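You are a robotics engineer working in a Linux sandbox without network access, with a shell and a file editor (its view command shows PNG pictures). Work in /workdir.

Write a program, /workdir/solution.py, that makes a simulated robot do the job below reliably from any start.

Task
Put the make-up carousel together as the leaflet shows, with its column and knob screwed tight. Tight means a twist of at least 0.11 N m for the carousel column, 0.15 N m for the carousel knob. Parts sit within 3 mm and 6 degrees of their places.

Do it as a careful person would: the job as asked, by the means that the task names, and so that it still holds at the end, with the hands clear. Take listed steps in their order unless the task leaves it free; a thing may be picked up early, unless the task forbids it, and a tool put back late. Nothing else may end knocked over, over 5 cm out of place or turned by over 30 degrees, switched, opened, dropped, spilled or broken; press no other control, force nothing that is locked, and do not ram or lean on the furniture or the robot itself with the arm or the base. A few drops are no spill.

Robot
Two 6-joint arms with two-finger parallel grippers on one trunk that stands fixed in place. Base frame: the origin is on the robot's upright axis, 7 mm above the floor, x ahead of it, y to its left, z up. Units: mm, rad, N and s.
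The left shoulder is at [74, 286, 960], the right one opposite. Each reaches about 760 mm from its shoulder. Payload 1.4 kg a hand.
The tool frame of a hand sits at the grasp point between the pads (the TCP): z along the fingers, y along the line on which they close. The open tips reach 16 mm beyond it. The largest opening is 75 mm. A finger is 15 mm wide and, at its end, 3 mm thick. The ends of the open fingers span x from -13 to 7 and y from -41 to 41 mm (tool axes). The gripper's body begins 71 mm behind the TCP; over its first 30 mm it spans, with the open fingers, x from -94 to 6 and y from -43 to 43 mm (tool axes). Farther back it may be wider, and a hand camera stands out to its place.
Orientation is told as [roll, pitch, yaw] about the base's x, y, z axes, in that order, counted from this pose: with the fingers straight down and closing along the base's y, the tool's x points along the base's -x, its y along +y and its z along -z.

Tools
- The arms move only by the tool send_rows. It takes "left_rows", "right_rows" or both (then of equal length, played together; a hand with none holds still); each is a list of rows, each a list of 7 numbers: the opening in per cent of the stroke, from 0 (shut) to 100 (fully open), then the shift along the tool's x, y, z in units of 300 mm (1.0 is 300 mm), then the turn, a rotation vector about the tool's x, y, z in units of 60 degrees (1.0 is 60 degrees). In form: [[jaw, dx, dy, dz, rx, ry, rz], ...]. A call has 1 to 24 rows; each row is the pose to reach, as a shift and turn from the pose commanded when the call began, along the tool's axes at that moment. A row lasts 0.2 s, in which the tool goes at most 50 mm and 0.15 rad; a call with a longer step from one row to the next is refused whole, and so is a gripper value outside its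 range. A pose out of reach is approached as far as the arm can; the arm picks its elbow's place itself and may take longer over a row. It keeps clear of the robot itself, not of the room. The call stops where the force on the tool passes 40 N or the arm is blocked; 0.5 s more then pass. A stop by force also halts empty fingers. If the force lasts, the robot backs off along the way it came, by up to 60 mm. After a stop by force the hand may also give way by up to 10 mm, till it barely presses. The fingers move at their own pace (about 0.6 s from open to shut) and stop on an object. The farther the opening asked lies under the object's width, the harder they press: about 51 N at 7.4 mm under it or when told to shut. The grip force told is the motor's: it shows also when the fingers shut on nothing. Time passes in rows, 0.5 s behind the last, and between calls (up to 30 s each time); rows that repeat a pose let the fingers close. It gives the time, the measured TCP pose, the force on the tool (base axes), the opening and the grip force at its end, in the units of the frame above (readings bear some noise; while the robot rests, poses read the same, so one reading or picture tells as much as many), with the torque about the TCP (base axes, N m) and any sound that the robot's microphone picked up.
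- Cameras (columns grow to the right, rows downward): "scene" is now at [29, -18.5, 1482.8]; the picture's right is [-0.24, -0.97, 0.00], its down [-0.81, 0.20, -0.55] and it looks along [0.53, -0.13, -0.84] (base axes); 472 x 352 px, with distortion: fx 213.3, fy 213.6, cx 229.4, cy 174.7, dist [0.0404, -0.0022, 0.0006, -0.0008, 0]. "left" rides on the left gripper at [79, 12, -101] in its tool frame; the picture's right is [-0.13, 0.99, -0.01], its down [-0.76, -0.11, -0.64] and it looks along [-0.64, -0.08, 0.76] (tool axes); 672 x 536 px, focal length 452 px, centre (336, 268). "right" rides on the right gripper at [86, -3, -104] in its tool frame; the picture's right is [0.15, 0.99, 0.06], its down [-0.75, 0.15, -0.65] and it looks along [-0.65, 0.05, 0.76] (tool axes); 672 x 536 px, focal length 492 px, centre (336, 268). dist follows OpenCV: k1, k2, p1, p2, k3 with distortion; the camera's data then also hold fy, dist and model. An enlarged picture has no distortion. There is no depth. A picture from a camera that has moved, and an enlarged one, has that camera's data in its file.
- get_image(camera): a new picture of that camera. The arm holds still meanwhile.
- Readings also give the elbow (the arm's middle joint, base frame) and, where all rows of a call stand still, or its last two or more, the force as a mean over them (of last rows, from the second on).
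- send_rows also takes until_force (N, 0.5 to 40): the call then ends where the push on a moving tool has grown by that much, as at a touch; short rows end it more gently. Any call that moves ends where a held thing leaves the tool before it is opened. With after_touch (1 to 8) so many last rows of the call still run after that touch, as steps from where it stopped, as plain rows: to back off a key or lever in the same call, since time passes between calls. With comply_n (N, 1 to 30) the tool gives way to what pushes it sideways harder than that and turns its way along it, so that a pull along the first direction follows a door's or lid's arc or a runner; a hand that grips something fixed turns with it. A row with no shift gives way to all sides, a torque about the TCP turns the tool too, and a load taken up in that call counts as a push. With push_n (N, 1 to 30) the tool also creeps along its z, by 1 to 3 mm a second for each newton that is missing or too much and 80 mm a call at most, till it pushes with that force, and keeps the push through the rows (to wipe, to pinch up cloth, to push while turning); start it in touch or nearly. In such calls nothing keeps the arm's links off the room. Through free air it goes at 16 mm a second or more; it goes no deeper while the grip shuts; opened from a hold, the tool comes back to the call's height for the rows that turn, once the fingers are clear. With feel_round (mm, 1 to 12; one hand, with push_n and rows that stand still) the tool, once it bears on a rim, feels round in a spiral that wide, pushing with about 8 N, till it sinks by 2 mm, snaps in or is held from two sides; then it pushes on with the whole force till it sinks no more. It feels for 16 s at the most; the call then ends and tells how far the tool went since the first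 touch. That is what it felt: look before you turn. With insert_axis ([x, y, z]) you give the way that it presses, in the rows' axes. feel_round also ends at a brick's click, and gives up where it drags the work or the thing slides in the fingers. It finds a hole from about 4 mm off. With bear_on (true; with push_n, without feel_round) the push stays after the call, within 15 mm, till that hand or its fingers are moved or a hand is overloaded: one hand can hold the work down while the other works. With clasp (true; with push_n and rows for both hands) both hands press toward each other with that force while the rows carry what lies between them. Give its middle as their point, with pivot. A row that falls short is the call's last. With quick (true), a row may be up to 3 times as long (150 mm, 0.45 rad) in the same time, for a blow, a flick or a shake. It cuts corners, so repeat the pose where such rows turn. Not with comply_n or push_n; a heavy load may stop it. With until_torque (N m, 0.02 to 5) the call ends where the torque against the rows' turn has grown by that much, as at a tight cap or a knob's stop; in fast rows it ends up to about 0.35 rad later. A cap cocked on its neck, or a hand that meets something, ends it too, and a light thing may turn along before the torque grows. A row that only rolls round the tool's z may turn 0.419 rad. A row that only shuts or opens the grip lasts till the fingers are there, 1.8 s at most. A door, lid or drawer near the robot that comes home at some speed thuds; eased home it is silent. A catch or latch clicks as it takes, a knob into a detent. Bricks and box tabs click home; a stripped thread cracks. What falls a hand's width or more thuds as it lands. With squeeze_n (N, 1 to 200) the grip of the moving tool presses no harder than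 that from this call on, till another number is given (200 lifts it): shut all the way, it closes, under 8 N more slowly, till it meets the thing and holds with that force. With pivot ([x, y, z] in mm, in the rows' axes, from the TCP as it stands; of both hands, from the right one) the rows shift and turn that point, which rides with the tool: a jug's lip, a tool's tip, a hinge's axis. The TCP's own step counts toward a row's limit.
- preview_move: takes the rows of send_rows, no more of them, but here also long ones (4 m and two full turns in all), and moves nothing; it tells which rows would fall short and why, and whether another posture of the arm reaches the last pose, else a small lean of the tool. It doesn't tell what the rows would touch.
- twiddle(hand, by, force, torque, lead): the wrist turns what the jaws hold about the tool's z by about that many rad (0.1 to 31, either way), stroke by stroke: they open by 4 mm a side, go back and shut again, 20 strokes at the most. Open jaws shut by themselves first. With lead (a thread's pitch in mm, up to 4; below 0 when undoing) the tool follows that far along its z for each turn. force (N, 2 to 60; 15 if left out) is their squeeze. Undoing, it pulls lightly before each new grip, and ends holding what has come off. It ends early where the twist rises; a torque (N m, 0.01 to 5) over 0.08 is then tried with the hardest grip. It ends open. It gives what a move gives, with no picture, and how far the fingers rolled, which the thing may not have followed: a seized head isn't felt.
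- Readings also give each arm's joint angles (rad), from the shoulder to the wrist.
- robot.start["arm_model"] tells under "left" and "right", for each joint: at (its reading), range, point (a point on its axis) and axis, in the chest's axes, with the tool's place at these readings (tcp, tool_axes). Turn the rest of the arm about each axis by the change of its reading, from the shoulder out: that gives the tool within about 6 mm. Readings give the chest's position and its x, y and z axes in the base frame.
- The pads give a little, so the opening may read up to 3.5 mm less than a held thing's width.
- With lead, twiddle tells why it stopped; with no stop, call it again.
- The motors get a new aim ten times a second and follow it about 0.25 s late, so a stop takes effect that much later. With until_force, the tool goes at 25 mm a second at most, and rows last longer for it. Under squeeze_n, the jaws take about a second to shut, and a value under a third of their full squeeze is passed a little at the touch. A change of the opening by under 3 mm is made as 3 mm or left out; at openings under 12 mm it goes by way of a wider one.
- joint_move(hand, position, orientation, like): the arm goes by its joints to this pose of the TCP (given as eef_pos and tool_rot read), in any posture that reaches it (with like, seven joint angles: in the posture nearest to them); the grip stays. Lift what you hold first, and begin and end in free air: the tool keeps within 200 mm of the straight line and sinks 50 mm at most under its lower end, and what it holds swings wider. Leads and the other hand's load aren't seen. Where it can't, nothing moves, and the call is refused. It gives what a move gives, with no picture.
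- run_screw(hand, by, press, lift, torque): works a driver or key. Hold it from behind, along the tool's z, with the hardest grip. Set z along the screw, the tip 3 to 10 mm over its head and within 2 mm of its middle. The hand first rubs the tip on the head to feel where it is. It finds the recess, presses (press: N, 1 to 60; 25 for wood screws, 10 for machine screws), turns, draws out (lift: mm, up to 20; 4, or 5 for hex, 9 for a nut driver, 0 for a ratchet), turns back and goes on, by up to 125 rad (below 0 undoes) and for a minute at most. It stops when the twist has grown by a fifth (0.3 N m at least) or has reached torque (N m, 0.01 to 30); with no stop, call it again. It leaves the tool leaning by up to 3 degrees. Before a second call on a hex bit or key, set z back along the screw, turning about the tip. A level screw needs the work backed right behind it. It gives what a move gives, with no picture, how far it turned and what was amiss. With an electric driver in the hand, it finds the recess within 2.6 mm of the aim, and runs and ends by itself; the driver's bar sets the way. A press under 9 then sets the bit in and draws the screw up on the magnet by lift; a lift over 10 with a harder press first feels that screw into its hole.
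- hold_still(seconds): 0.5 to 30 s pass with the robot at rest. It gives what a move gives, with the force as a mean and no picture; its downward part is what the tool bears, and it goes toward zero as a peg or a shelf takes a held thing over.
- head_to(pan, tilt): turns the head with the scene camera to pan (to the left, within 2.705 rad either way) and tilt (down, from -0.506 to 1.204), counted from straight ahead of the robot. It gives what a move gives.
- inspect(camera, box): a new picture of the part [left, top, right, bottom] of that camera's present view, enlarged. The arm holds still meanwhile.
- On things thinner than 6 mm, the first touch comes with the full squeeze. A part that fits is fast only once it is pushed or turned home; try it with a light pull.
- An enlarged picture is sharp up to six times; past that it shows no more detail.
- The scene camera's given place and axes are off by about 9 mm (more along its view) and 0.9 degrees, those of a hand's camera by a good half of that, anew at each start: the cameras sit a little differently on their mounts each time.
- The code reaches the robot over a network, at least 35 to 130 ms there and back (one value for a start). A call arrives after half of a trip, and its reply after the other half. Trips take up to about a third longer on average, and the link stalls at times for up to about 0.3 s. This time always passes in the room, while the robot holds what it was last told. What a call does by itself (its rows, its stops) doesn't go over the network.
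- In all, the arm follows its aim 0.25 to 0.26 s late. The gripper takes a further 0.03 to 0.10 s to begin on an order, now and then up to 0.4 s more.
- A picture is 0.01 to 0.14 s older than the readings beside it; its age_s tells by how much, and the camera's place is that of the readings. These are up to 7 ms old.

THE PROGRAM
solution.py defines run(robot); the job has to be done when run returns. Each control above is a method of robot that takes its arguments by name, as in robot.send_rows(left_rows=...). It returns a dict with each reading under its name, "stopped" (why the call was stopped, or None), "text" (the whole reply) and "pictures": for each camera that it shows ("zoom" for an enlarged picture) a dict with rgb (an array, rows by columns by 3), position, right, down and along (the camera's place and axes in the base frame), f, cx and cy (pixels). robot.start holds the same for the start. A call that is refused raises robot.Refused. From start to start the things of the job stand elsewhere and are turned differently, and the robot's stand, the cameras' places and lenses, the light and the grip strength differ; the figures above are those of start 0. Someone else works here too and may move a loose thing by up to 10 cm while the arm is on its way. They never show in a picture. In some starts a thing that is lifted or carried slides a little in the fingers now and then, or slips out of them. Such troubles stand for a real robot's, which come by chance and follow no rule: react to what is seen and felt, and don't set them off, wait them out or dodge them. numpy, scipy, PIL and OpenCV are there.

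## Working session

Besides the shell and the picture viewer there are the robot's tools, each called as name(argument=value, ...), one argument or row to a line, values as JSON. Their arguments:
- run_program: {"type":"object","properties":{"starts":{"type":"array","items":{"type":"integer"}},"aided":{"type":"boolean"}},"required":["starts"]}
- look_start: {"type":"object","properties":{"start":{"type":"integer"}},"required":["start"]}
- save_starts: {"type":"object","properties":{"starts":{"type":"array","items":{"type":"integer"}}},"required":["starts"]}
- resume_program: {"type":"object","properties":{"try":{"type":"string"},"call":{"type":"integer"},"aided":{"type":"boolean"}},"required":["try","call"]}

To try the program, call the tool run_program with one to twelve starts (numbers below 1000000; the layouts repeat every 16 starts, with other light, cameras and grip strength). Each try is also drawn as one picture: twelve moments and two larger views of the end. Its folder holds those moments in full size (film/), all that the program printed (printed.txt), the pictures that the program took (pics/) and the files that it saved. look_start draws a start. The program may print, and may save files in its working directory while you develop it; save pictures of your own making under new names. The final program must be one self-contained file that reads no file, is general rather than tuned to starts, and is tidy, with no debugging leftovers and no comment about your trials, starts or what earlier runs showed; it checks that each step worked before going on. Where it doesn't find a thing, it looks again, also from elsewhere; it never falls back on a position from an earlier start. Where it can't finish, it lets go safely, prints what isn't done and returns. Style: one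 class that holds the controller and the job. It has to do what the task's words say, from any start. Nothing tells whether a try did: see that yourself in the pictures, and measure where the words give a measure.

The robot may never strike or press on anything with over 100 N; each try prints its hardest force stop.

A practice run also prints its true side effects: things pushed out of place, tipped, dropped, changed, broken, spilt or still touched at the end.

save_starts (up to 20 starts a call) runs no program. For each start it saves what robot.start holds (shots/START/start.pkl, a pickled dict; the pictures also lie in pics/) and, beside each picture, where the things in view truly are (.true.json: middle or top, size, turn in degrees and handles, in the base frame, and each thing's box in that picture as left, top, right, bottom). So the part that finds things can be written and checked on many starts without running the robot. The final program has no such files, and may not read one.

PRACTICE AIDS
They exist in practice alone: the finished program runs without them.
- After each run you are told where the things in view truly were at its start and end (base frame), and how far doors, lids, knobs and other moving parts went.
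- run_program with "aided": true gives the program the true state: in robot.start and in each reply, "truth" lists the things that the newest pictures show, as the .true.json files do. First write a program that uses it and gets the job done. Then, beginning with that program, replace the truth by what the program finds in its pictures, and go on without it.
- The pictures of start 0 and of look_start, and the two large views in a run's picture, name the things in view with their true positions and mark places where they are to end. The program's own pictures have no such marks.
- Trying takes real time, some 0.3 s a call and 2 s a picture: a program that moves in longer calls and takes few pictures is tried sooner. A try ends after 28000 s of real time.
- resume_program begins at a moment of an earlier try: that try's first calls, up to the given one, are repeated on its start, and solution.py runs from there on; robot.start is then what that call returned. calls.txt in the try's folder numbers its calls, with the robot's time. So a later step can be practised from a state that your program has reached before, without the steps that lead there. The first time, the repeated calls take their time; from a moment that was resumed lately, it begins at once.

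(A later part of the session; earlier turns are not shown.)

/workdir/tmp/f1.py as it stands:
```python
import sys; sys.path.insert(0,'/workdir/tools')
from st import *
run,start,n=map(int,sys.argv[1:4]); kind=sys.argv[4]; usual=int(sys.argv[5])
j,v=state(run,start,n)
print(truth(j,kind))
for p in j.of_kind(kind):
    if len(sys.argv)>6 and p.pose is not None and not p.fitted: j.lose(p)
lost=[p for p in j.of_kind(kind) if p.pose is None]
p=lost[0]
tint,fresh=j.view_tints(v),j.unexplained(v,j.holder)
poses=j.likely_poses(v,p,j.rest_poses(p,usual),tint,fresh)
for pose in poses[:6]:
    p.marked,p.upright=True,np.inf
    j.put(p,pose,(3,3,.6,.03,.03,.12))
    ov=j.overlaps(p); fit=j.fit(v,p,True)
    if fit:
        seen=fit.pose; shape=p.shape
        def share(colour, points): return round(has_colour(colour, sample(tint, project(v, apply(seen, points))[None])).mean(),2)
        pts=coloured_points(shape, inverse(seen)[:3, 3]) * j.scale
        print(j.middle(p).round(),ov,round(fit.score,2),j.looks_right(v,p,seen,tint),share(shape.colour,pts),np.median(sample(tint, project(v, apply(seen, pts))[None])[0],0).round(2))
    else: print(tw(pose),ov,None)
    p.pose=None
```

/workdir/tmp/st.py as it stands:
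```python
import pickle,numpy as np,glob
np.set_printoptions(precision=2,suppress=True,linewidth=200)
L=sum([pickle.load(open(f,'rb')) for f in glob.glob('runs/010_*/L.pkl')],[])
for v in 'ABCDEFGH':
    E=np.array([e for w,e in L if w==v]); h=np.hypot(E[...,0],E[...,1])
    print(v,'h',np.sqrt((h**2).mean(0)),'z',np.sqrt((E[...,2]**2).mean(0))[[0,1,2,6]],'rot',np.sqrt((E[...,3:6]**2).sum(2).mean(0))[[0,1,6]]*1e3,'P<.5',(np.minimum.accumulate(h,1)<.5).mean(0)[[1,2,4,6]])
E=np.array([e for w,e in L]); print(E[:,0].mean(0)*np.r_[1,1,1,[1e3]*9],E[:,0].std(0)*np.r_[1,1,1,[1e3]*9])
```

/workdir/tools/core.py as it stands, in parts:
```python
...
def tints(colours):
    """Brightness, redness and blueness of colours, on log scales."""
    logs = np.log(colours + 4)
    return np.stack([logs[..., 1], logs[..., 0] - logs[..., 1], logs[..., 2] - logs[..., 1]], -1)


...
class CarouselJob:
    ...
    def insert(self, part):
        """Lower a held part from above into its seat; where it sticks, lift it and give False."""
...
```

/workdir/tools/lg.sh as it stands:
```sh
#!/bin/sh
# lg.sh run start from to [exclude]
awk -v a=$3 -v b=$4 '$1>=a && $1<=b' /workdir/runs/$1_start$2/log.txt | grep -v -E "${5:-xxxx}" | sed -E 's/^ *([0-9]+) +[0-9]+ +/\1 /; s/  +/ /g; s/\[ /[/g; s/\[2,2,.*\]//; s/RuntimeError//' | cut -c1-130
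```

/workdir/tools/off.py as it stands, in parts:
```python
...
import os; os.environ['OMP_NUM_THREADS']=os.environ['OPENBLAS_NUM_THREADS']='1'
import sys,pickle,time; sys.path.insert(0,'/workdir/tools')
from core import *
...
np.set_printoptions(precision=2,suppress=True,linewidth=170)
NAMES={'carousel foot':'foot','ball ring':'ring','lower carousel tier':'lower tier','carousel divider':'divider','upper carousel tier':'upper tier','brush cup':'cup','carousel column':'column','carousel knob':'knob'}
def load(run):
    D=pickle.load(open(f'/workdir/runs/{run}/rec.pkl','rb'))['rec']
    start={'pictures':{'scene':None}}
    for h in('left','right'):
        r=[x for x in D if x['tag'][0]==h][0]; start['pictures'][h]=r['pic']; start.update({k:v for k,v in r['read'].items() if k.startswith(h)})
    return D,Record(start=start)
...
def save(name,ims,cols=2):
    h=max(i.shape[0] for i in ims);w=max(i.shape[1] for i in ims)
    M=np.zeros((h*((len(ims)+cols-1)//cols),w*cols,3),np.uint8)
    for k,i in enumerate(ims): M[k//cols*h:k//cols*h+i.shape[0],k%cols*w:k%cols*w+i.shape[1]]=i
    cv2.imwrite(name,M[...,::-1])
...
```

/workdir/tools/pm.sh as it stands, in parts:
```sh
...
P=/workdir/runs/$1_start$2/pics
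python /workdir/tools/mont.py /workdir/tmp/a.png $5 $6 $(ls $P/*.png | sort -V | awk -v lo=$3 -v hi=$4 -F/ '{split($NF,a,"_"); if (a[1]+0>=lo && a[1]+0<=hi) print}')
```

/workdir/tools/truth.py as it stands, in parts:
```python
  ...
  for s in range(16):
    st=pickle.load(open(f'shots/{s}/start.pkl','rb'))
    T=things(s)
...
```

```bash
cd /workdir && cat > tmp/c1.py <<'E'
import sys,json,glob; sys.path.insert(0,'/workdir/tools')
from off import *
rows=[];ims=[]
for s in range(1000,1080):
    st=pickle.load(open(f'shots/{s}/start.pkl','rb')); img=np.asarray(st['pictures']['scene']['rgb']); T=json.load(open(f'shots/{s}/pics/000_scene.true.json'))['things']
    t=tints(img.astype(np.float32)); B={x['name']:x['box'] for x in T}
    bx=np.array([x['box'] for x in T if x['name'] in NAMES]); lo,hi=bx[:,:2].min(0),bx[:,2:].max(0)
    m=np.zeros(img.shape[:2],np.uint8); cv2.fillConvexPoly(m,cv2.convexHull(((bx[:,:2]+bx[:,2:])//2).astype(np.int32)),1)
    for b in bx: m[b[1]:b[3],b[0]:b[2]]=0
    tab=np.median(t[m>0],0)
    def px(n,f):
        if n not in B: return np.full((1,3),np.nan)
        b=np.array(B[n]); c=(b[:2]+b[2:])/2; h=(b[2:]-b[:2])/2*f; l,u=(c-h).round().astype(int),(c+h).round().astype(int)+1
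        return t[l[1]:u[1],l[0]:u[0]].reshape(-1,3)-tab
    g=px('carousel column',1); g=g[np.argsort(g[:,2])[:25]]
    rows.append(np.r_[s,tab,np.median(px('carousel foot',.6),0),np.median(px('lower carousel tier',.55),0),np.median(g,0),t[m>0][:,0].std()])
    c=(lo+hi)/2; i=cv2.getRectSubPix(img,(200,110),tuple(c.astype(float))).copy(); cv2.putText(i,str(s-1000),(2,10),0,.4,(0,255,255),1); ims.append(i)
R=np.array(rows); names='tabG tabR tabB whG whR whB piG piR piB goG goR goB sd'.split()
for k,n in enumerate(names):
    o=np.argsort(np.nan_to_num(R[:,k+1],nan=np.nanmedian(R[:,k+1]))); print(n,'med %.2f'%np.nanmedian(R[:,k+1]),[(int(R[i,0])-1000,round(float(R[i,k+1]),2)) for i in list(o[:3])+list(o[-3:])])
save('tmp/a.png',ims,10)
E
python tmp/c1.py
```

```text
Traceback (most recent call last):
  File "/workdir/tmp/c1.py", line 6, in <module>
    t=tints(img.astype(np.float32)); B={x['name']:x['box'] for x in T}
                                                  ~^^^^^^^
KeyError: 'box'
```

View /workdir/tmp/a.png

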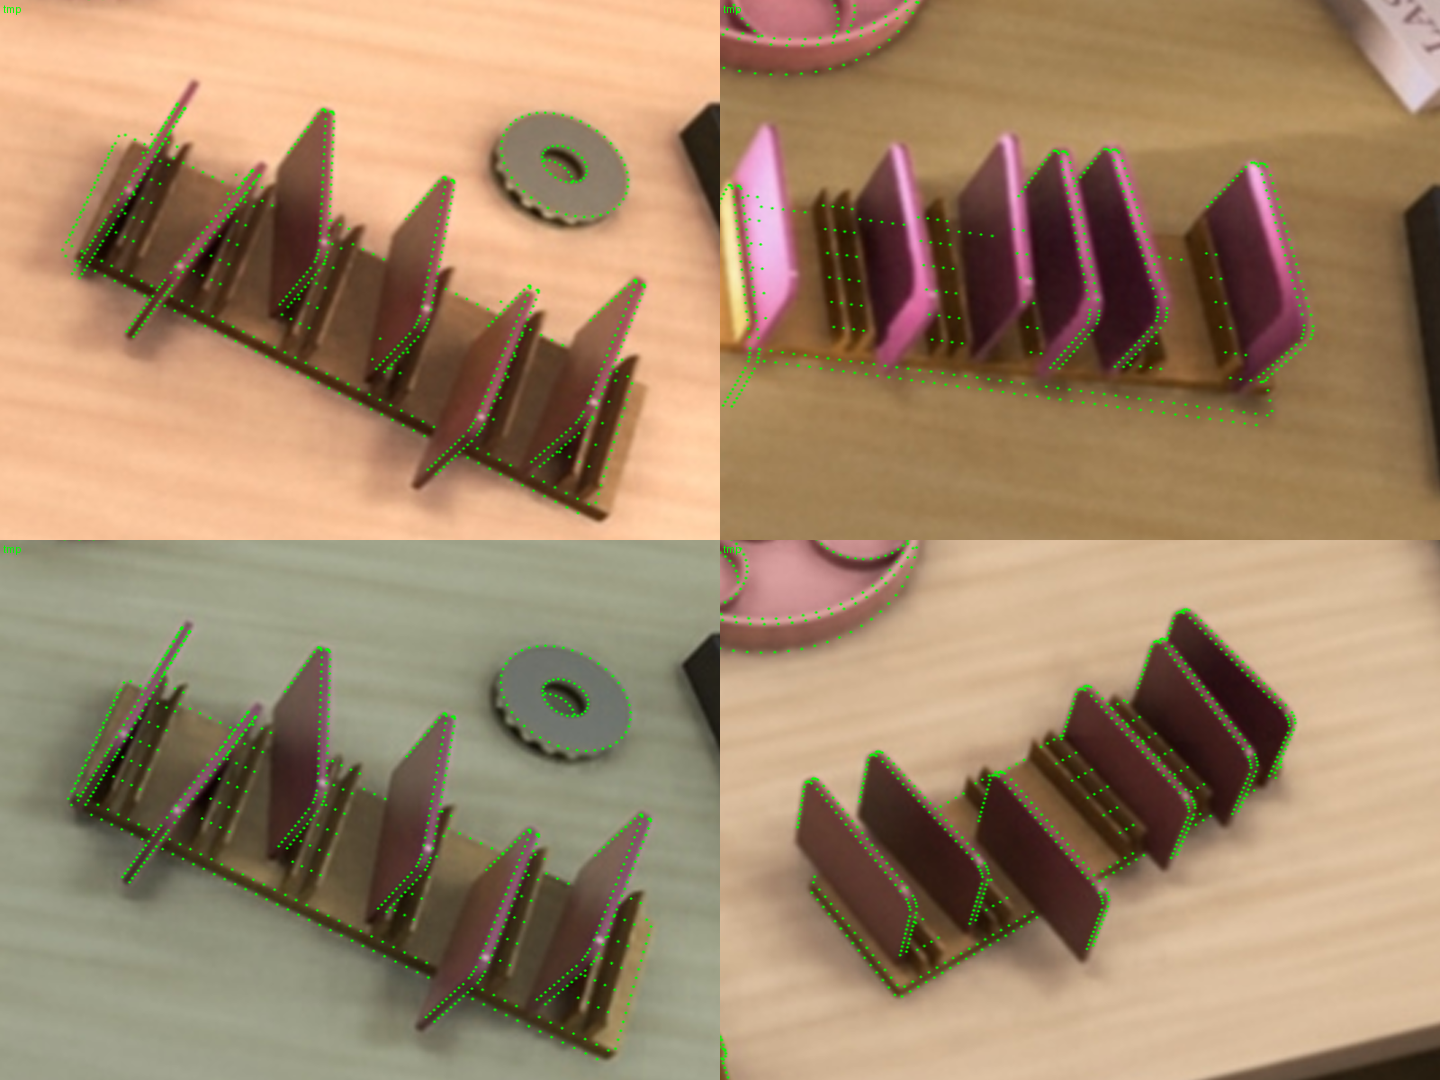

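```bash
cd /workdir && rm tmp/a.png; sed -i "s/\['things'\]$/['things']; T=[x for x in T if 'box' in x]/" tmp/c1.py && python tmp/c1.py 2>&1 | tail -14
```

```text
tabG med 5.09 [(60, 4.77), (31, 4.78), (56, 4.87), (39, 5.38), (79, 5.43), (9, 5.45)]
tabR med 0.12 [(76, -0.03), (77, 0.01), (64, 0.03), (72, 0.26), (15, 0.26), (0, 0.28)]
tabB med -0.23 [(8, -0.53), (27, -0.52), (10, -0.47), (62, -0.12), (15, -0.11), (74, -0.08)]
whG med 0.30 [(79, -0.06), (9, 0.01), (64, 0.01), (67, 0.49), (12, 0.49), (56, 0.53)]
whR med -0.09 [(3, -0.22), (5, -0.2), (72, -0.19), (64, -0.02), (46, -0.02), (79, 0.02)]
whB med 0.17 [(53, 0.05), (61, 0.06), (15, 0.06), (10, 0.36), (27, 0.42), (8, 0.43)]
piG med -0.23 [(66, -1.3), (34, -1.29), (38, -1.28), (33, -0.05), (67, -0.05), (40, 0.01)]
piR med 0.26 [(66, -0.06), (45, 0.04), (34, 0.06), (1, 0.37), (21, 0.37), (67, 0.38)]
piB med 0.30 [(66, 0.13), (32, 0.17), (9, 0.18), (27, 0.52), (69, 0.56), (8, 0.56)]
goG med -0.76 [(22, -1.53), (48, -1.47), (12, -1.27), (31, -0.46), (78, -0.4), (45, -0.34)]
goR med 0.22 [(75, 0.07), (3, 0.08), (31, 0.09), (79, 0.41), (69, 0.42), (48, 0.48)]
goB med -0.81 [(21, -2.01), (0, -1.92), (48, -1.91), (78, -0.43), (29, -0.41), (27, -0.36)]
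sd med 0.28 [(57, 0.06), (25, 0.06), (9, 0.07), (1, 0.73), (62, 0.73), (17, 0.75)]
```

View /workdir/tmp/a.png

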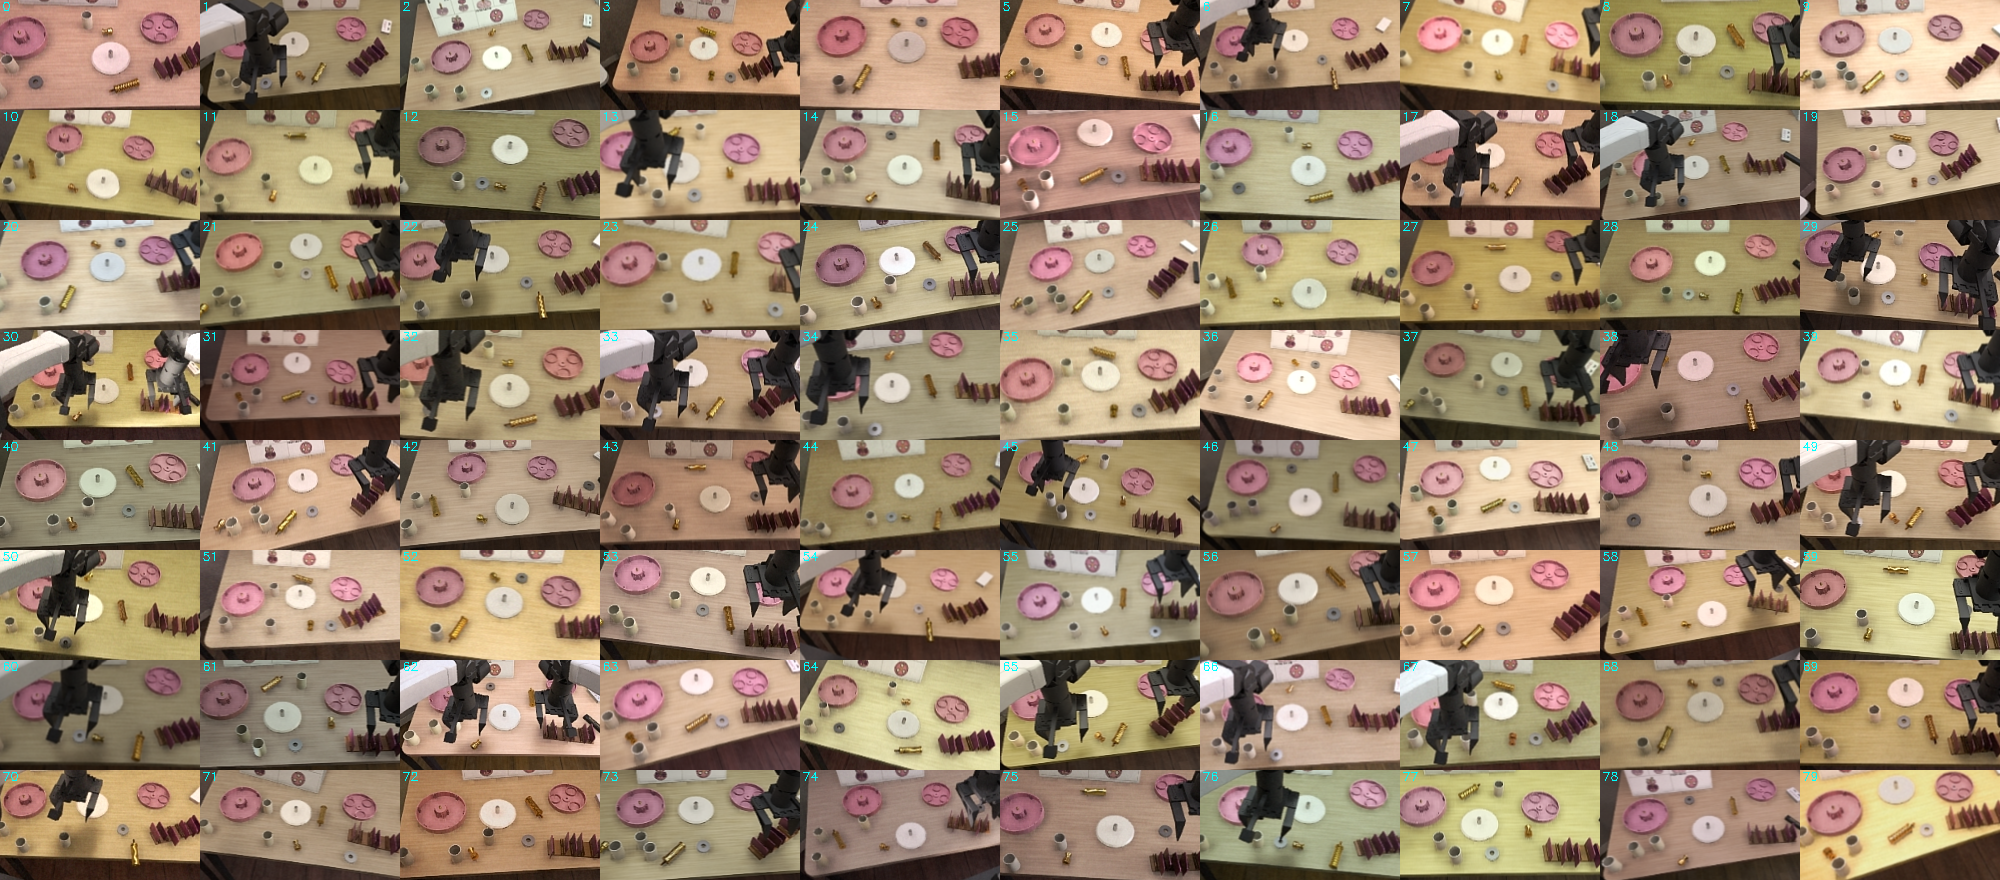

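```bash
cd /workdir
X="lift|lowered|PRINT"; tools/lg.sh 032 66 968 1000 "$X" | cut -c1-100; echo; tools/lg.sh 032 72 735 760 "$X" | cut -c1-100; echo; tools/lg.sh 032 73 775 790 "$X" | cut -c1-100; echo;  tools/lg.sh 032 82 44 50 "$X" | cut -c1-100
```

```text
970 look l 0.1 cup75 hol47
970 check_seat cup left 0
970 offset sits [-0.1 0.1 0.5 0.1 -0. 0.1]
970 CHECKPOINT lay_on ('cup',) True cpu 61
970 lay_on cup
970 take cup #1
970 pick cup view #2
971 reach_for right cup [-7.6 0. 49.5] 55.18
974 look r 0.7 cup75
977 settled 1 [-0.4 -1.3 -0.9] 0.4d lag [7. -3. -3.] room 0.46
978 look r 0.7 cup68
980 settled 1 [-1.3 -4.4 -10.1] 1.0d lag [5. -1. 5.] room 0.51
980 RAISE ("the fingers don't get to the cup")
980 recover
980 withdraw right
983 survey
991 look H low70 div66 div52 div63 upp69 kno78 cup80 cup85 cup68 hol57
991 lay_on cup
991 take cup #1
991 pick cup view #2
991 reach_for right cup [-7.6 0. 49.5] 55.18
992 TEXT right hand out of reach, approached as far as the arm can: row 7 (row 7: joint 4 at its end
992 JOINTS [1.13 0.24 1.26 1.72 -0. 0.03] [-0.6 -0.03 0.98 1.77 0.18 0.13]
993 RAISE ('the right arm fell short')
993 recover
993 survey
1000 look H low70 div65 div51 div65 upp70 kno76 cup81 cup87 cup69 hol57
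1000 lay_on cup
1000 take cup #1
1000 pick cup view #2
1000 reach_for right cup [-7.6 0. 49.5] 55.18

737 settled 5 [0.7 -0.7 -1.3] 0.4d lag [11. -4. 9.] room 0.32
738 look r 1.1 kno68 cup75 cup83 cup59
740 settled 1 [0.3 0.5 0.9] 0.8d lag [9. -5. 1.] room 0.32
742 jaw 30.1 14.6
746 survey
754 look H low67 div52 div76 div72 upp73 cup79 cup71 cup65 hol56
754 pick knob view #2
754 reach_for right knob [-5.8 0. 37.5] 46.92
755 TEXT right hand out of reach, approached as far as the arm can: row 1 (row 1: joint 4 at its end
755 JOINTS [1.2 0.26 1.22 1.65 0.03 -0.03] [-1.07 0.24 1.2 1.77 0.05 -0.02]
756 RAISE ('the right arm fell short')
756 recover
756 survey

775 look H low70 div62 div63 div62 upp62(1.2,0d) kno79(4.2,0d)
775 reach_for left lower tier [-44.4 77. 46.8] 19 [6.5 65. ]
778 look l 1.4 low43 div53 div!28 div69 div57 div65 col62
782 settled 2 [0.4 0.1 -0.3] 0.4d lag [-1. 0. -1.] room 0.25
783 look l 0.6 low!43 div56 div53 col50
784 look H low57
787 settled 2 [1.3 -2.6 2.5] 0.7d lag [-16. 5. -17.] room 0.30
788 jaw 0.0 17.6
788 RAISE ('the fingers missed the divider')
788 recover
788 withdraw left

45 look H foo66(2.2,0d) rin52(2.3,0d) low65(2.4,0d) div85(2.1,0d) div75(2.6,0d) div76(3.2,0d) div72(
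45 CHECKPOINT prepare () True cpu 7
45 place_foot
45 set_aside knob
45 take knob #24
45 pick knob view #2
45 reach_for right knob [-8.9 0. 27.1] 43.93
47 look r 0.5 col69 kno!0 cup63
48 look H kno!8
48 RAISE ("the knob isn't where it should be")
48 recover
48 survey
```

```bash
cd /workdir && grep -n "JOINT_LOW\b.*=\|JOINT_HIGH.*=" src/a_geometry.py; grep -n -A10 "^def within_reach" src/a_geometry.py; X="lift|lowered|PRINT|settled"; tools/lg.sh 032 76 196 209 "$X" | cut -c1-100; echo; tools/lg.sh 032 76 690 698 "lift|lowered|PRINT" | cut -c1-100; echo; tools/lg.sh 032 76 1296 1330 "$X" | cut -c1-100; echo; tools/lg.sh 032 76 1368 1390 "$X" | cut -c1-100; echo;  tools/lg.sh 032 75 1236 1250 "$X" | cut -c1-100
```

```text
134:JOINT_LOW = np.array([-1.5, -0.65, 0.24, -1.28, -1.52, -2.04])
135:JOINT_HIGH = np.array([1.5, 2.04, 2.12, 1.76, 1.52, 2.04])
202:def within_reach(base, tool):
203-    """A tool pose, or one near it if the joints don't allow that."""
204-    joints = joints_for(base, tool)
205-    joints += max(JOINT_LOW[2] - joints[2], 0) * np.array([0, -0.49, 1, -0.51, 0, 0])
206-    return joint_frames(base, joints.clip(JOINT_LOW, JOINT_HIGH))[-1]
207-
208-
209-def error_twists(frames, joints, directions):
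210-    """For each joint, the twists that unit errors give the arm beyond it."""
211-    points = [frame[:3, 3] for frame in frames]
212-    centres = np.array([(points[1] + points[2]) / 2, (points[2] + points[3]) / 2,
198 look l 0.3 low74 kno72
198 check_seat lower tier left 0
198 offset sits [-0. -0.1 0.7 0. -0. 0.1]
198 CHECKPOINT lay_on ('lower tier',) True cpu 20
198 lay_on divider
198 take divider #6
198 pick divider view #2
199 reach_for right divider [3.2 -0. 47.3] 12.41
201 look r 0.3 div84 div53 div66(14.2,2d) upp78 hol41
202 look H div55
206 look r 0.6 div55 div59(5.1,1d) upp73 kno67 hol!40
207 look H div47(17.2,2d)
207 RAISE ('the divider has moved')
207 recover
207 withdraw right

691 settled 7 [-0.5 -0. 0.5] 0.4d lag [2. -0. -0.] room 0.20
692 look l 0.6 low67 div67 div*71 div75 div78 div51 div71 upp59 kno63
695 settled 2 [1.9 2.9 -5.3] 1.7d lag [-13. -18. 12.] room 0.15
696 jaw 0.0 1.3
697 jaw 0.0 2.0
697 RAISE ('the fingers missed the divider')
697 recover
697 withdraw left

1298 jaw 39.3 6.0
1302 look l 0.9 col69 kno63 cup*52 cup62
1303 look H cup*72(1.3,0d)
1303 bring_over cup #2 36.90
1304 TEXT heard: thud
1304 RAISE ('the left arm was stopped: stopped in row 8 (left hand): the held thing left the tool; t
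1304 recover
1305 jaw 9.6 0.0
1305 survey
1312 look H low62 div50 div64 div44 upp69 kno73 cup73 cup69 hol!44
1312 lay_on cup
1312 take cup #2
1312 pick cup view #2
1312 reach_for left cup [-7.3 -2. 51.2] 57.36
1314 look l 0.5 cup78
1317 look l 0.2 cup66
1319 jaw 38.7 7.2
1323 look l 0.0 cup*52
1324 look H cup*72
1324 bring_over cup #2 36.90
1325 insert cup
1326 look l 0.6 upp54 kno57 cup78 cup*54(1.4,0d)
1327 look H cup*74 upp71
1330 look l 0.4 upp56 kno52 cup73 cup*51

1369 look l 0.6 low53 div52 cup68
1373 look l 0.8 cup62
1375 jaw 39.3 6.4
1377 RAISE ('the left arm was stopped: stopped in row 5 (left hand): the held thing left the tool; t
1377 recover
1378 jaw 14.1 0.1
1378 survey
1385 look H low63 div50 div64 div45 upp66 kno73 cup72 cup66 hol49
1385 lay_on cup
1385 take cup #1
1385 pick cup view #2
1385 reach_for left cup [-9.1 2.4 48.2] 57.36
1387 look l 0.6 low55 div48 cup63(1.6,0d)

1237 look l 0.8 cup56
1240 jaw 41.0 6.5
1243 RAISE ('the left arm was stopped: stopped in row 5 (left hand): the held thing left the tool; t
1243 recover
1244 jaw 0.0 42.7
1244 survey
```

```bash
cd /workdir && grep -n "has_colour\|view_tints\|tint" src/*.py | grep -v "^src/c_est" | cut -c1-140; grep -n "colour" src/a_geometry.py | cut -c1-160 | head; grep -n '"white"\|"gold"\|"plum"\|"pink"\|"grey"\|"wood"\|"pale"' src/a_geometry.py | cut -c1-120; grep -n -A12 "^def spaced" src/*.py | cut -d- -f3-; cat tools/dev.py | cut -c1-220
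```

```text
src/b_vision.py:206:def tints(colours):
src/b_vision.py:212:def has_colour(colour, tint):
src/b_vision.py:213:    """Which tints, counted from the table's, can belong to a part of that colour."""
src/b_vision.py:214:    bright, red, blue = np.moveaxis(tint, -1, 0)
345:def coloured_points(shape, eye):
346:    """Points that show an eye a part's colour; seen aslant, a divider's face is a mirror."""
347:    if shape.colour == "plum" and abs(unit(eye)[1]) < 0.4:
402:def make_shape(colour, tubes=(), boxes=(), circles=(), lines=(), walls=(), marks=(), fold=1):
414:    shape = Record(colour=colour, tubes=tubes, boxes=boxes, edges=edges, marks=len(marks),
347:    if shape.colour == "plum" and abs(unit(eye)[1]) < 0.4:
455:        "pale", tubes=[(0, 0, 0, 72, 0, 8), (0, 0, 0, 66, 8, 14), (0, 0, 0, 8, 13, 45),
459:        "pale", tubes=[(0, 0, 8.5, 24, 0, 11)], circles=[(24, 11), (8.5, 11), (8.5, 0)]),
461:        "pink", tubes=[(0, 0, 0, 94, 0, 4), (0, 0, 91, 94, 0, 28), (0, 0, 0, 20, 0, 36),
468:        "plum", boxes=[(0, -35, -1.5, 0, 35, 1.5, 45), (0, -31, -1.5, 0, 31, 1.5, 50)],
472:        "gold", tubes=[(0, 0, 0, 15, 0, 6), (0, 0, 0, 12.6, 1, 83), (0, 0, 0, 15, 78, 84),
477:        "pink", tubes=[(0, 0, 4.35, 74, 0, 4), (0, 0, 71, 74, 0, 20), (0, 0, 4.35, 15, 0, 10)]
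482:        "gold", tubes=[(0, 0, 0, 12, 0, 3), (0, 0, 0, 8, 1, 41), (0, 0, 0, 13.6, 22, 37)],
486:        "pale", tubes=[(0, 0, 17.8, 20, 0, 60), (0, 0, 0, 20, 0, 3)],
489:        "wood", boxes=[(0, -100, -30, 0, 100, 30, 8)]
src/a_geometry.py:113:def spaced(poses, distance, count):
    """Up to count of the poses, the first ones that lie so far from each other."""
    chosen = []
    while len(poses) and len(chosen) < count:
        chosen.append(poses[0])
        poses = poses[length((poses - poses[0])[:, :3, 3]) > distance]
    return chosen


def grid(*axes):
    """All combinations of the axes' values, as one flat array for each axis."""
    return [a.ravel() for a in np.meshgrid(*axes, indexing="ij")]

"""development wrapper: logging, overlays, checkpoints"""
import os; os.environ['OMP_NUM_THREADS']=os.environ['OPENBLAS_NUM_THREADS']='1'
import re,sys,pickle,time,traceback,functools; sys.path.insert(0,'/workdir/tools')
from off import *
def tw(T): return np.r_[T[:3,3],turn_vector(T)/DEG].round(1)
def show(a):
    if isinstance(a,Record): return getattr(a,'kind',None) or getattr(a,'name','view')
    if isinstance(a,np.ndarray): return str(a[:3,3].round(1)) if a.shape==(4,4) else str(a.round(1)) if a.size<7 else '#%d'%len(a)
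    if isinstance(a,float): return '%.2f'%a
    if isinstance(a,(list,tuple)): return '['+','.join(map(show,a))+']'
    return str(a)[:30]
class Proxy:
    def __init__(s,robot,n=0): s._r=robot; s.start=robot.start; s.Refused=robot.Refused; s.n=n; s.truth=robot.start.get('truth')
    def __getattr__(s,name):
        def f(**kw):
            s.n+=1; r=getattr(s._r,name)(**kw)
            if r.get('pictures') and 'truth' in r: s.truth=r['truth']
            return r
        return f
class Dev(CarouselJob):
    depth=0
    def log(s,*a): print(f"{s.robot.n:4d} {s.reply['time_s']:4.0f}"+' '*s.depth,*a,file=open('log.txt','a'))
    def checkpoint(s,name):
        d={k:v for k,v in vars(s).items() if k not in('robot','depth','fits')}
        if d['overview']: d['overview']=Record(**{**vars(s.overview),'image':None,'fields':{}})
        pickle.dump((s.robot.n,d),open(f'cp{s.robot.n}.pkl','wb')); s.log('CHECKPOINT',name)
    @classmethod
    def restore(cls,robot,path):
        s=cls.__new__(cls); n,d=pickle.load(open(path,'rb')); vars(s).update(d)
        if robot: s.robot=Proxy(robot,n)
        return s
    def fit(s,view,part,*a,**k):
        f=super().fit(view,part,*a,**k); part.last=max(getattr(part,'last',(0,0)),(f.score,len(f.edges)) if f else (0,0)); return f
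    def look(s,view,parts=None):
        ps=parts or s.known(); before=[p.pose.copy() for p in ps]; h=view.arm and s.hand(view.arm)
        for p in ps: p.last=(0,0)
        if KEEP:
            d={k:v for k,v in vars(s).items() if k not in('robot','depth','overview','lens','table_room','free_room')}; d['truth']=s.robot.truth
            v=Record(**{**vars(view),'image':cv2.imencode('.jpg',view.image.round().astype(np.uint8),[1,97])[1],'fields':{}})
            pickle.dump((d,v,parts),open(f'v{s.robot.n:04d}.pkl','wb'))
        super().look(view,parts)
        t=''
        for p,b in zip(ps,before):
            if p.seen is not None or p.arm:
                d=inverse(b)@p.pose; t+=f" {p.kind[:3]}{'*' if p.arm else ''}{'' if p.seen else '?' if p.seen is None else '!'}{p.last[0]*100:.0f}"
                if length(d[:3,3])>1.2 or length(turn_vector(d))>.03: t+=f"({length(d[:3,3]):.1f},{length(turn_vector(d))/DEG:.0f}d)"
        s.log('look',view.arm.name[0]+' %.1f'%length((s.hand(view.arm)-h)[:3,3]) if view.arm else 'H',t)
        cv2.imwrite(f'o{s.robot.n:04d}.jpg',overlay(s,view,sc=1.5)[...,::-1])
    def settle(s,arm,pose,*a,**k):
        n=s.robot.n; super().settle(arm,pose,*a,**k); H=s.hand(arm)
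        s.log('settled',s.robot.n-n,(H-pose)[:3,3].round(1),'%.1fd'%(length(turn_vector(H@inverse(pose)))/DEG),'lag',(arm.aim-arm.read)[:3,3].round(0),'room %.2f'%joint_room(arm.joints))
    def set_jaw(s,arm,*a,**k):
        super().set_jaw(arm,*a,**k)
        if arm.jaw==0: s.log('jaw',arm.opening,s.reply[arm.name+'_grip_force'])
    def move(s,arm,pose,*a,**k):
        super().move(arm,pose,*a,**k)
        if sys._getframe(1).f_code.co_name=='pick': s.log('lift',(s.hand(arm)-pose)[:3,3].round(1))
    def note(s,reply):
        super().note(reply)
        t=reply.get('text','')
        for l in t.split('\n'):
            if re.search('out of reach|sound|heard|crack|thud|click|blocked',l) and hasattr(s.robot,'n'):
                s.log('TEXT',l[:420])
                if 'reach' in l or 'blocked' in l: s.log('JOINTS',*[a.joints.round(2) for a in s.arms])
KEEP=True
def traced(name):
    g=getattr(Dev,name)
    def f(s,*a,**k):
        s.log(name,*map(show,a)); s.depth+=1; t=time.process_time()
        try: return g(s,*a,**k)
        except Exception as e:
            if not getattr(e,'told',0): s.log('RAISE',repr(e)[:250]); e.told=1
            raise
        finally: s.depth-=1
    f.__name__=name; setattr(Dev,name,f)
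for n in 'survey calibrate take pick reach_for bring_over let_go set_down set_aside place_foot lay_on tow screw recover search wiggle check_seat run_down insert withdraw examine present hand_over align check_work give_up
    if hasattr(Dev,n): traced(n)
def _off(s,part):
    r=CarouselJob.offset(s,part)
    if sys._getframe(1).f_code.co_name in('insert','lay_on','sits','on_stud'): s.log('offset',sys._getframe(1).f_code.co_name,tw(r))
    return r
Dev.offset=_off
def _lower(s,part,height,*a):
    r=CarouselJob.lower_to(s,part,height,*a)
    if part.kind!='divider' or not r: s.log('lowered %.1f'%height,r,tw(CarouselJob.offset(s,part))[:5],(part.arm.aim-part.arm.read)[:3,3].round())
    return r
Dev.lower_to=_lower
def _sweep(s,arm,poses,**k):
    CarouselJob.sweep(s,arm,poses,**k); s.log('sweep',len(poses),s.reply[arm.name+'_wrist_torque'][2],s.reply[arm.name+'_grip_force'],(s.hand(arm)-poses[-1])[:3,3].round(),s.reply['stopped'] or '')
Dev.sweep=_sweep
def _persist(s,step,*a):
    r=CarouselJob.persist(s,step,*a); s.checkpoint('%s %s %s cpu %.0f'%(step.__name__,a,r,time.process_time())); return r
Dev.persist=_persist
def main(robot,cp=None):
    s=Dev.restore(robot,cp) if cp else Dev(Proxy(robot))
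    core.print=lambda *a: s.log('PRINT',*a)
    try: s.run()
    except Exception: s.log('CRASH',traceback.format_exc())

def resume(robot):
    import glob
    """resume from the checkpoint named in /workdir/tmp/resume.txt whose time matches"""
    best=None
    for f in open('/workdir/tmp/resume.txt').read().split():
        d=pickle.load(open(f,'rb'))[1]; e=abs(d['reply']['time_s']-robot.start['time_s'])+length(np.subtract(d['reply']['right_eef_pos'],robot.start['right_eef_pos']))*10
        if best is None or e<best[0]: best=(e,f)
    main(robot,best[1])

# staged drops: /workdir/tmp/stage.json {start: [[kind, nth carry of that kind, share of the way], ...]}
import json
try: STAGE=json.load(open('/workdir/tmp/stage.json')).get(os.getcwd().split('start')[-1].split('_')[0],[])
except Exception: STAGE=[]
def _play(s,arm,poses,**k):
    part=s.held(arm); f=sys._getframe(1)
    if part and f.f_code.co_name=='travel' and f.f_back.f_code.co_name=='bring_over':
        s.carried=getattr(s,'carried',{}); n=s.carried[part.kind]=s.carried.get(part.kind,0)+1
        for kind,nth,share in STAGE:
            if (kind,nth)==(part.kind,n):
                d=np.cumsum(length(np.diff(np.r_[arm.aim[None],poses][:,:2,3],axis=0)))
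                CarouselJob.play(s,arm,poses[:max(1,int((d<=share*d[-1]).sum()))])
                s.log('STAGED drop',kind,s.middle(part).round())
                arm.jaw=min(arm.opening+14,STROKE); CarouselJob.play(s,arm,[arm.aim]*2)
                arm.jaw=0; CarouselJob.play(s,arm,[arm.aim])
                s.log('RAISE staged drop of',kind); e=RuntimeError('staged drop'); e.told=1; raise e
    CarouselJob.play(s,arm,poses,**k)
Dev.play=_play
```

```bash
cd /workdir && diff -r src src_031 | head -20; sed -n 204,223p src/b_vision.py; sed -n 402,428p src/a_geometry.py
```

```text
diff -r src/b_vision.py src_031/b_vision.py
218c218
<         return (red > 0.14) & (blue > 0.07 + bright / 10) & (red - bright > 0.6)
---
>         return (red > 0.14) & (blue > 0.06) & (red - bright > 0.6)


def tints(colours):
    """Brightness, redness and blueness of colours, on log scales."""
    logs = np.log(colours + 4)
    return np.stack([logs[..., 1], logs[..., 0] - logs[..., 1], logs[..., 2] - logs[..., 1]], -1)


def has_colour(colour, tint):
    """Which tints, counted from the table's, can belong to a part of that colour."""
    bright, red, blue = np.moveaxis(tint, -1, 0)
    if colour == "pink":
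        return (red > 0.11) & (blue > 0) & (bright > -1)
    if colour == "plum":
        return (red > 0.14) & (blue > 0.07 + bright / 10) & (red - bright > 0.6)
    if colour == "gold":
        return (blue < -0.18) & (red + blue < 0)
    if colour == "table":
        return (abs(red + bright / 10) < 0.07) & (abs(blue) < 0.11) & (abs(bright + 0.35) < 0.55)
    return (red < 0.15) & (blue > -0.15) & (bright > -1)
def make_shape(colour, tubes=(), boxes=(), circles=(), lines=(), walls=(), marks=(), fold=1):
    """A part at scale 1, standing on its origin.

    Its body is made of tubes (x, y, inner and outer radius, bottom, top) and of
    boxes (yaw, low corner, high corner). Its outline is made of circles (radius,
    z), of the flanks of round walls (radius and z at both ends), and of lines and
    marks, which come fold times round the axis. The marks tell how it is turned.
    """
    tubes, boxes = np.reshape(tubes, (-1, 6)), np.reshape(boxes, (-1, 7))
    marks = all_round(marks, fold)
    edges = np.vstack([marks, all_round(lines, fold)] + [circle_edge(*circle) for circle in circles])
    radius, height = length(edges[:, :2]).max(), max([*tubes[:, 5], *boxes[:, 6]])
    shape = Record(colour=colour, tubes=tubes, boxes=boxes, edges=edges, marks=len(marks),
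                   walls=walls, fold=fold, radius=radius, height=height)
    points = np.random.default_rng(0).uniform((-radius, -radius, 0), (radius, radius, height),
                                              (4000, 3))
    shape.inside = points[distance_to(shape, points) < -0.5][:60]
    shape.pieces = [np.vstack([circle_edge(outer, z)[:, :3] for z in heights]) + (x, y, 0)
                    for x, y, _, outer, *heights in tubes] or [edges[:, :3]]
    return shape


def rib_edges():
    edges = []
    for side, (root, end) in itertools.product((1, -1), ((20, 27), (91, 84))):
        edges.append(segment_edge((root, side * 5.25, 28), (end, side * 5.25, 28), 2.3))
        edges += [segment_edge((end, side * y, 4), (end, side * y, z), 5)
```

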